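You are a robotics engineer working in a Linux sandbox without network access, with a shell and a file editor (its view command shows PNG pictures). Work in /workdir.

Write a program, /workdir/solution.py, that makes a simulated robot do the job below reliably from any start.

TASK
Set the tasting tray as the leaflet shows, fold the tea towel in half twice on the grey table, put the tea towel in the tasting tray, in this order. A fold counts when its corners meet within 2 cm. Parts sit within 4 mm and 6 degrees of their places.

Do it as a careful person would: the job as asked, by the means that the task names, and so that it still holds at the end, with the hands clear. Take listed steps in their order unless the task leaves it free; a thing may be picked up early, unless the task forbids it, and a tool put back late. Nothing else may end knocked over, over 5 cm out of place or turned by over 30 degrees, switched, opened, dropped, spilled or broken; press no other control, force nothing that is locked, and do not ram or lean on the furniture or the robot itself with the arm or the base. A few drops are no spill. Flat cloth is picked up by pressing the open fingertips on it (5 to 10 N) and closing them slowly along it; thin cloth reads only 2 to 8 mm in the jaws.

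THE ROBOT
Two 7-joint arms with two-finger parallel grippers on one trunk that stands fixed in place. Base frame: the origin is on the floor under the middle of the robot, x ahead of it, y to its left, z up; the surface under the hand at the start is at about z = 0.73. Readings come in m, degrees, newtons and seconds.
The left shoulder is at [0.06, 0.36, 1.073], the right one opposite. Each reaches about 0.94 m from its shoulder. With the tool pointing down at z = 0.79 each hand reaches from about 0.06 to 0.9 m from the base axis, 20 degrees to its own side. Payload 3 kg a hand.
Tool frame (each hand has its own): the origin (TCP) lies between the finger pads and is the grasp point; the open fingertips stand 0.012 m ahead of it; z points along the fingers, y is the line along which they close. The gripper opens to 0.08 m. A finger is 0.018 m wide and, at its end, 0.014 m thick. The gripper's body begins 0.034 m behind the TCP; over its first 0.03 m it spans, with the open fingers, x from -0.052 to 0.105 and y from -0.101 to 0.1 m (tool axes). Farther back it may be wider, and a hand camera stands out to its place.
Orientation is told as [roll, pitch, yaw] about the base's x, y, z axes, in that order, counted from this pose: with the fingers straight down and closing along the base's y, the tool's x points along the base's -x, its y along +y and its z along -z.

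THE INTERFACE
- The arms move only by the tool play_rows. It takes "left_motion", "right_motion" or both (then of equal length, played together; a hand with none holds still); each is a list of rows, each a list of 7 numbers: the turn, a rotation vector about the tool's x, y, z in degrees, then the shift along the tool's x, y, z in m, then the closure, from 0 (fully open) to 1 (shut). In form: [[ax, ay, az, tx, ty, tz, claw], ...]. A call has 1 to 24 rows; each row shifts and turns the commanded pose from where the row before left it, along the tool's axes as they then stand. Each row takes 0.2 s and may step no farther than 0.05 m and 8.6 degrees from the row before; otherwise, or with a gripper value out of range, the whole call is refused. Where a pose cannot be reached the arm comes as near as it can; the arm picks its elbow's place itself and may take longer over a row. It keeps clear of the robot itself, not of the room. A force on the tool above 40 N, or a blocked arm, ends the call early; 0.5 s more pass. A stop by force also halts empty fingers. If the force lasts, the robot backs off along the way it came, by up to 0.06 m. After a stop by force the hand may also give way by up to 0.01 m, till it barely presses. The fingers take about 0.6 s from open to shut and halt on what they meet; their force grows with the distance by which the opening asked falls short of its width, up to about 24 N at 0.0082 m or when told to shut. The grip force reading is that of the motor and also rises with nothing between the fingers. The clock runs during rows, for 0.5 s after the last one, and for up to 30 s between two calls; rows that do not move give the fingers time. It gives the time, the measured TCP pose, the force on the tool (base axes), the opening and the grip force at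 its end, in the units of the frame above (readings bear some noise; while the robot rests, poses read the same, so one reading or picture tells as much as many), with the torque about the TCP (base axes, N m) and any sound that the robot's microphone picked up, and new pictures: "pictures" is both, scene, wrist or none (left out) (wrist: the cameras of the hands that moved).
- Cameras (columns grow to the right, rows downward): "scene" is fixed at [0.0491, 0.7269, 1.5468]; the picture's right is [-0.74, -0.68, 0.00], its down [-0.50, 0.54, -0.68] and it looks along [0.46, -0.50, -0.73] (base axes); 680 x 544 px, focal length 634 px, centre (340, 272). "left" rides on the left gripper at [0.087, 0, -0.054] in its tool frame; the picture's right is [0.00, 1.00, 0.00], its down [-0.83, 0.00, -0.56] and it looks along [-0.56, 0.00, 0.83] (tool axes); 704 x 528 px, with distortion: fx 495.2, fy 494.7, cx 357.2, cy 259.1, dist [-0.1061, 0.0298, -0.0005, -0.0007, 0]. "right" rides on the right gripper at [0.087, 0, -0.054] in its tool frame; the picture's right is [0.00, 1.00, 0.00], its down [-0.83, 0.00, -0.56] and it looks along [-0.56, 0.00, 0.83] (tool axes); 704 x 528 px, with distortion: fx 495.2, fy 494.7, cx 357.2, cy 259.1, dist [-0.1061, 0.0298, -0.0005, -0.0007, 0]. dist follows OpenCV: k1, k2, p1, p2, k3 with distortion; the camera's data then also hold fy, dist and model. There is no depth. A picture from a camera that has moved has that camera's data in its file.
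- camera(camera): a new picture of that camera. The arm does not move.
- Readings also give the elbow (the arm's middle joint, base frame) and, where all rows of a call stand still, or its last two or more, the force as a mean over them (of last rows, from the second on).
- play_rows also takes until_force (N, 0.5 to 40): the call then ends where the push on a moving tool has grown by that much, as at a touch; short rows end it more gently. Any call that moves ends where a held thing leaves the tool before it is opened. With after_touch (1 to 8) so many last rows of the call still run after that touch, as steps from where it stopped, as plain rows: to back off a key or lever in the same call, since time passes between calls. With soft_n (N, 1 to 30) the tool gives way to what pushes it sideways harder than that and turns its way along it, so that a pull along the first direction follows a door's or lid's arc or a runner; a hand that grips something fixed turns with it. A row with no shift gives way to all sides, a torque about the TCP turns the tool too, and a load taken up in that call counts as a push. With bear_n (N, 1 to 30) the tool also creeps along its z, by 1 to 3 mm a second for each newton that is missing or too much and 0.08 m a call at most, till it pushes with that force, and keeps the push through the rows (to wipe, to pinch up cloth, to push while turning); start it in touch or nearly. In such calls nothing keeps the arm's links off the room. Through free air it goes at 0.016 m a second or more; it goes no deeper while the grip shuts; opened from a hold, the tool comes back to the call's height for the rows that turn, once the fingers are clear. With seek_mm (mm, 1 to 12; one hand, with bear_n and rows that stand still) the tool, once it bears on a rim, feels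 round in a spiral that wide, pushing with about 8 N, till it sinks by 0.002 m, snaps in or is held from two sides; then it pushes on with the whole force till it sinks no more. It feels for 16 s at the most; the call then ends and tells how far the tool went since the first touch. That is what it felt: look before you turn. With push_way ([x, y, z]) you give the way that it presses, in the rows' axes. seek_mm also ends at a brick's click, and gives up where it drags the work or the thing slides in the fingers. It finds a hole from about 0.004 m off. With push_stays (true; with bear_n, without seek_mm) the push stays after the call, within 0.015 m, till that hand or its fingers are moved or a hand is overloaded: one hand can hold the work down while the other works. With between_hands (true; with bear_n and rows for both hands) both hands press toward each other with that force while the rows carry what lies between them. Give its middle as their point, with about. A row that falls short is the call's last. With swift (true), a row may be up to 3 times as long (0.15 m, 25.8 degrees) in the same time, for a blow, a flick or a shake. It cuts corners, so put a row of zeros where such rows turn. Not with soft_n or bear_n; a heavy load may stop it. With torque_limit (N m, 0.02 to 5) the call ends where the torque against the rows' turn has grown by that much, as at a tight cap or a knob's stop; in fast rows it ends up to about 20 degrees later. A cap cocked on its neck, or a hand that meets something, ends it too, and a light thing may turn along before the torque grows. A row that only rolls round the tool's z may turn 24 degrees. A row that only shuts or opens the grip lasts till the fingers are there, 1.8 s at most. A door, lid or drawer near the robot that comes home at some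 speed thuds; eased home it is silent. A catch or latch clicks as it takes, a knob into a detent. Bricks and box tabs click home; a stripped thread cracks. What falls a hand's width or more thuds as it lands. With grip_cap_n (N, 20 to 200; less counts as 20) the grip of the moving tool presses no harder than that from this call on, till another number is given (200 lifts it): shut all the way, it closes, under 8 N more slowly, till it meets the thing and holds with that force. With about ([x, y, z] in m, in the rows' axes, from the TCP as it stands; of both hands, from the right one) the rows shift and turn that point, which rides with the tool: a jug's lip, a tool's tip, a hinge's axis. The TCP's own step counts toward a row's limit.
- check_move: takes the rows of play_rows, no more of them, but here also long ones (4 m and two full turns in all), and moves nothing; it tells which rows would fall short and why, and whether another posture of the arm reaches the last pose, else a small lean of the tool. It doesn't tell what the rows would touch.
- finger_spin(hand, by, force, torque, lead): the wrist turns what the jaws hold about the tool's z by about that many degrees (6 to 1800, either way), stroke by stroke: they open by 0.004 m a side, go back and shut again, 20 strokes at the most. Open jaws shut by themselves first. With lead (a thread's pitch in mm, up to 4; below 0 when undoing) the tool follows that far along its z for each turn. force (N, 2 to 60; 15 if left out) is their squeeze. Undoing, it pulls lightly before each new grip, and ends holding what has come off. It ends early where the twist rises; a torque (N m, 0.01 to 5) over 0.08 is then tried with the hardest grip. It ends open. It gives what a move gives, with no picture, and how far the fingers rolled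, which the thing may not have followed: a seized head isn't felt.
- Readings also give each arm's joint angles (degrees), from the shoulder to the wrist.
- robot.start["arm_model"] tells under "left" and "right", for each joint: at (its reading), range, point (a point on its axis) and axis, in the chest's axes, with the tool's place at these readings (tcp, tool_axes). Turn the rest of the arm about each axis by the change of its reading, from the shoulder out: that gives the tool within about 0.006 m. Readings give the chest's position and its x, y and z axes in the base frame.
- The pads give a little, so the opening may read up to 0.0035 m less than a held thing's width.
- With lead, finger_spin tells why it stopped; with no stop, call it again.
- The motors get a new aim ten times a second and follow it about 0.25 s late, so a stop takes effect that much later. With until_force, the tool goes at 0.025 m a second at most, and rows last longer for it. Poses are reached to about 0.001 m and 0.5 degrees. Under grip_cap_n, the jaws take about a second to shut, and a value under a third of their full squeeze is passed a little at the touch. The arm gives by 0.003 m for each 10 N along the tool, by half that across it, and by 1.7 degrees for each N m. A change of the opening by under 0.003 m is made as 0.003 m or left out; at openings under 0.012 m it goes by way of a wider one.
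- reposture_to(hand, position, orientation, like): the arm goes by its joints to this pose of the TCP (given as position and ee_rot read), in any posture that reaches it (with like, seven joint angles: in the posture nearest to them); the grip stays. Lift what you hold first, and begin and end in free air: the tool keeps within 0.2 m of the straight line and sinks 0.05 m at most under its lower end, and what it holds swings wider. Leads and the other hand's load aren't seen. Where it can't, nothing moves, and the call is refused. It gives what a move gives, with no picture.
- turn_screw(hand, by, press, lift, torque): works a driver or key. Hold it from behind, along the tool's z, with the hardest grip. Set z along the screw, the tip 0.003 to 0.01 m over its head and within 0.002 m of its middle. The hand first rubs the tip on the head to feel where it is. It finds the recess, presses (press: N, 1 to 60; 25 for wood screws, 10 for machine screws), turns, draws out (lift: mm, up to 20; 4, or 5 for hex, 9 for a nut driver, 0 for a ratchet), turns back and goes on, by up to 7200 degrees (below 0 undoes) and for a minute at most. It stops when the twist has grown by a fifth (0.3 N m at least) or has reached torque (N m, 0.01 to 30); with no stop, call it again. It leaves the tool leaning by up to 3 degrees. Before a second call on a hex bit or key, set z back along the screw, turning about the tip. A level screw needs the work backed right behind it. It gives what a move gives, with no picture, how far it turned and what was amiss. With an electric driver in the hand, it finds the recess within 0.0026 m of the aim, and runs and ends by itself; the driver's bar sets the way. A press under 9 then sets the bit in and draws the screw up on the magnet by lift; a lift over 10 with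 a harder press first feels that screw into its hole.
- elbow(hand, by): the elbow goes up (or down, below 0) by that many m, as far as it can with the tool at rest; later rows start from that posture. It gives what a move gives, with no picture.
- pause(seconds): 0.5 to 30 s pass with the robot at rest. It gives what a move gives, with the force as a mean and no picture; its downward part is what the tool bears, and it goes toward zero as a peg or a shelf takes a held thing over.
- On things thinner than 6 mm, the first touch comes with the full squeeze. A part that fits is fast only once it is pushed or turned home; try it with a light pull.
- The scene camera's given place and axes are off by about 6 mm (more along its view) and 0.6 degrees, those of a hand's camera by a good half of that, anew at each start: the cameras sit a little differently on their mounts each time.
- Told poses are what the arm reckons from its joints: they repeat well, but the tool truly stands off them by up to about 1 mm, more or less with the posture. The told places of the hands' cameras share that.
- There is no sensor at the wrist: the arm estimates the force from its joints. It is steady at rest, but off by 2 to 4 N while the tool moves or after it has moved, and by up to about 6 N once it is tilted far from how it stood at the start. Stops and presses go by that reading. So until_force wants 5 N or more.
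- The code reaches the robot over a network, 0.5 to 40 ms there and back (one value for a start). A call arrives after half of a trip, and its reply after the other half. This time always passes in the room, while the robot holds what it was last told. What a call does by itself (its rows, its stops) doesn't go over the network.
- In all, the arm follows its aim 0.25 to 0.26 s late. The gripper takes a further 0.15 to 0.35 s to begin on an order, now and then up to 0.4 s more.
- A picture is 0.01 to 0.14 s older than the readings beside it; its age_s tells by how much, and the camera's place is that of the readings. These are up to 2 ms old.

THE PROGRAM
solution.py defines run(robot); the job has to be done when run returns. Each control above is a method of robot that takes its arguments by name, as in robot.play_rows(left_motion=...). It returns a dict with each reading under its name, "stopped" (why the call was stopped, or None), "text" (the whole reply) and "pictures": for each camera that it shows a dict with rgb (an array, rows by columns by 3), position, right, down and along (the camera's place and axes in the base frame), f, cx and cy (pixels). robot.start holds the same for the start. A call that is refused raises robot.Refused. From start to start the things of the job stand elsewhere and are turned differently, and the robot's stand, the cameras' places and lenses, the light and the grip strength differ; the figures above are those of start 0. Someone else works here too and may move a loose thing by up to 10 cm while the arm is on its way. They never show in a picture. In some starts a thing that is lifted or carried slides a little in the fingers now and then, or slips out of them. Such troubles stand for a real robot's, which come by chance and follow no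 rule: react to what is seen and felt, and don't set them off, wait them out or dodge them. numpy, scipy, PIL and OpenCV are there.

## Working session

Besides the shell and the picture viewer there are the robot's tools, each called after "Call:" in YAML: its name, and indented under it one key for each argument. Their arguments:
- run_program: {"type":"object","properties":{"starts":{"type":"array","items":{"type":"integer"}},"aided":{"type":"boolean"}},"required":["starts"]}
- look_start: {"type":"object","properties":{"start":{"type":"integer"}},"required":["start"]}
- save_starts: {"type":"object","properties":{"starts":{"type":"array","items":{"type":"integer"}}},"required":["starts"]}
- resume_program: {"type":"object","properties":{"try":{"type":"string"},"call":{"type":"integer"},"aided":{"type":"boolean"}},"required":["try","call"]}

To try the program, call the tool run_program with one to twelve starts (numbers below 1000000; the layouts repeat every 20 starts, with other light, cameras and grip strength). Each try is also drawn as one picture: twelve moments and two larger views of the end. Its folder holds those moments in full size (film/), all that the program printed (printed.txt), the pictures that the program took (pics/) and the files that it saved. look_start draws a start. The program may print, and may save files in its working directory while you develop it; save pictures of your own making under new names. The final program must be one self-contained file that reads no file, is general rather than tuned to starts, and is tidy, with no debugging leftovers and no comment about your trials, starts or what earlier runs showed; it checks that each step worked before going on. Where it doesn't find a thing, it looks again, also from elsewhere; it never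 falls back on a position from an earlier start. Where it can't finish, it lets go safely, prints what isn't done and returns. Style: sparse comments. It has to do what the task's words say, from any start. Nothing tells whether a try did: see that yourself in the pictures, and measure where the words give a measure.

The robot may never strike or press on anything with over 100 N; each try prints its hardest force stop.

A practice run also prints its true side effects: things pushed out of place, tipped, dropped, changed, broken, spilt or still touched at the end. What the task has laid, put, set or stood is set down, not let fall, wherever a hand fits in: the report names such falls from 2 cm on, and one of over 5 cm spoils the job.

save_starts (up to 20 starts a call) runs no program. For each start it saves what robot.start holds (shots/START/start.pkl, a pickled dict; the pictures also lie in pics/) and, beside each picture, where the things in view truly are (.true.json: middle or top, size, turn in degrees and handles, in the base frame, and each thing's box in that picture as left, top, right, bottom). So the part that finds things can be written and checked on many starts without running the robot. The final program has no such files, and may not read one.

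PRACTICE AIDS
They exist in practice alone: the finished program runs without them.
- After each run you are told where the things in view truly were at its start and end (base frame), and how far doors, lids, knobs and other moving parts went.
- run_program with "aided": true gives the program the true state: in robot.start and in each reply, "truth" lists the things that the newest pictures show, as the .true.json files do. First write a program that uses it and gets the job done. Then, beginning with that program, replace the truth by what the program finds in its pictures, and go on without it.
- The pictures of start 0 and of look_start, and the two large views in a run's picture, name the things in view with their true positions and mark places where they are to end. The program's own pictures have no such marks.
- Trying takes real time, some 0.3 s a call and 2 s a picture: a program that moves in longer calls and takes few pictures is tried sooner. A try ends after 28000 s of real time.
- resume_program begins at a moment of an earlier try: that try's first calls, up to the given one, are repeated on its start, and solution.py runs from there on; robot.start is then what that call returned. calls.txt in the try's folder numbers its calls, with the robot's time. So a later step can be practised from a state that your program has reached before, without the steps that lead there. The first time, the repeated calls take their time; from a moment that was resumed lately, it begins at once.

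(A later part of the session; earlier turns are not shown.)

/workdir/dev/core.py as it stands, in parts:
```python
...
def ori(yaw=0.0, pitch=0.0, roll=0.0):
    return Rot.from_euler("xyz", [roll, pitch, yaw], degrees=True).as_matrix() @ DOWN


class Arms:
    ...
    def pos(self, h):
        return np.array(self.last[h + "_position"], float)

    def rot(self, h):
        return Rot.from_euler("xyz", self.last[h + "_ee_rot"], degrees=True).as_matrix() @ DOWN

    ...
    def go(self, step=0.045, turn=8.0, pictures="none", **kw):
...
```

View /workdir/view/a.png

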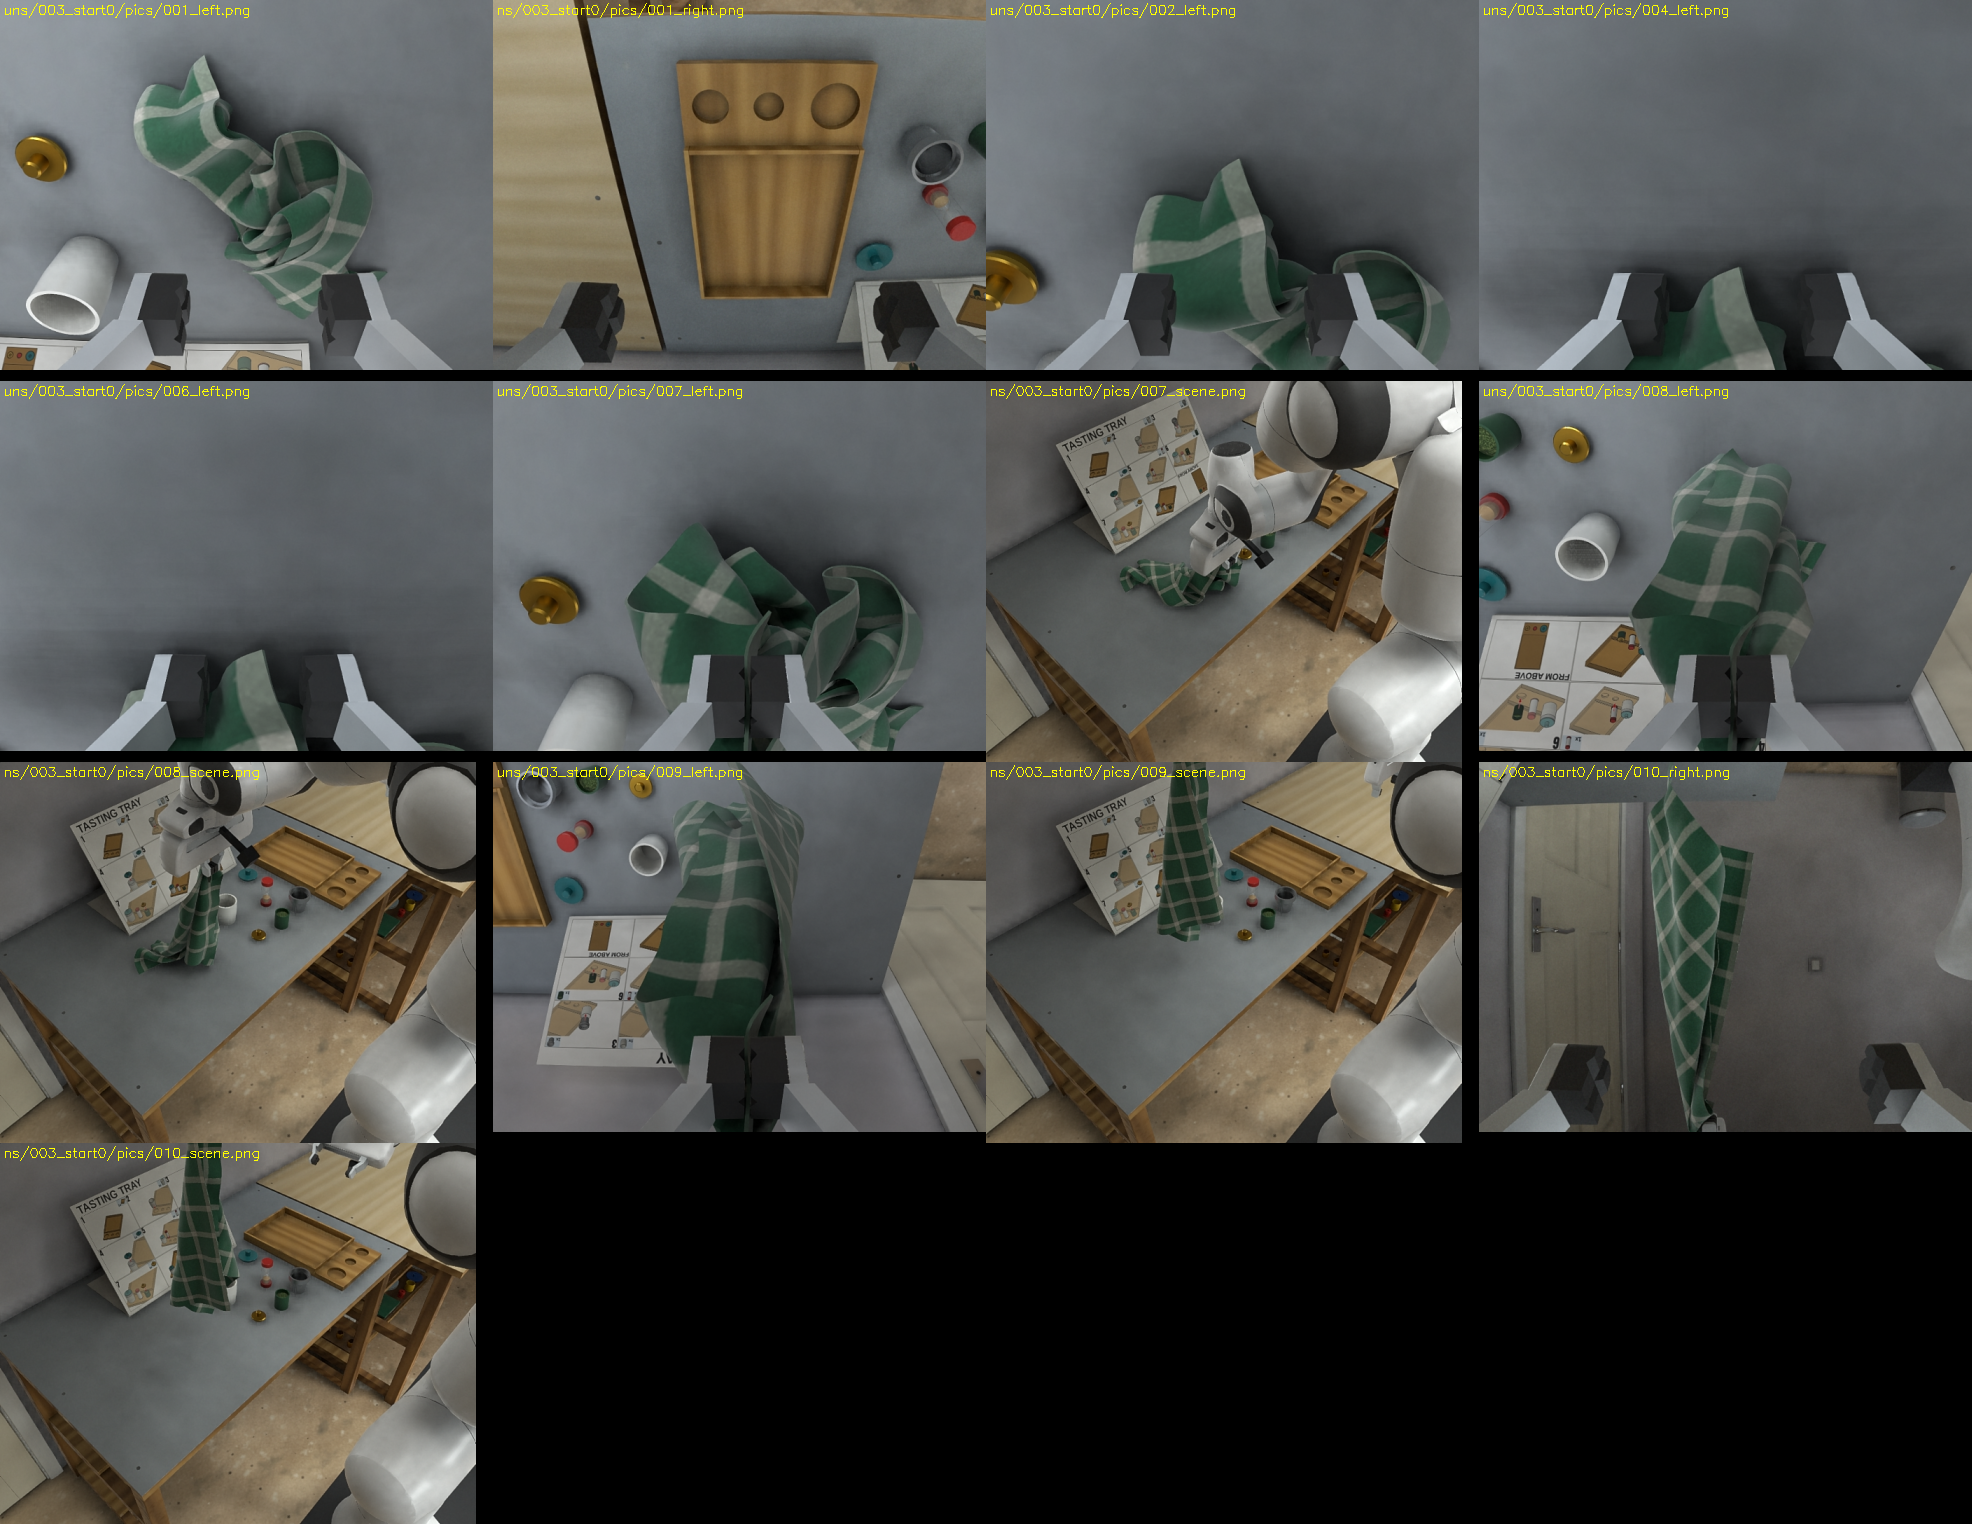

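```bash
cd /workdir; cat > dev/e3.py <<'E'
import pickle
CAM=np.array([0.087,0,-0.054])
T0=time.time()
def run(robot):
    A=Arms(robot)
    th={}
    def upd(r):
        for t in r['truth']:
            if 'centre' in t: th[t['name']]=t
    upd(robot.start)
    out=[]
    def view(tag,p,R,claw=0):
        r=A.go(right=(p,R,claw),pictures='wrist'); upd(r)
        out.append((tag,r['pictures']['right'],A.pos('right'),A.rot('right'),r['truth']))
        print(tag,np.round(A.pos('right')-p,4),r['stopped'],r['right_joint angles'],round(time.time()-T0))
    A.go(left=([0.4,0.45,1.1],ori()),right=([0.5,-0.3,1.1],ori(0,10)))
    R=ori(0,30); view('s1',np.array([0.48,-0.32,1.22])-R@CAM,R)
    R=ori(0,25); view('s2',np.array([0.46,-0.05,1.22])-R@CAM,R)
    c=np.array(th['tasting tray']['centre']); pk=np.array([c[0]-0.135,c[1],0.75])
    for yaw,pit,d in [(0,20,0.28),(70,0,0.26),(-70,0,0.26),(0,0,0.2)]:
        R=ori(yaw,pit); look=R@np.array([-0.56,0,0.83])
        view('cal',pk-look*d-R@CAM,R)
    for n in ['tasting cup','infuser basket','cup lid','sand timer','leaf caddy','caddy lid']:
        c=np.array(th[n]['centre']); R=ori(0,0)
        view(n,np.array([c[0]+0.0,c[1],max(th[n]['foot_top_z'][1]+0.07,0.85)]),R)
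    pickle.dump(out,open('views.pkl','wb'))
E
cat dev/core.py dev/e3.py > solution.py
```

```text
(no output)
```

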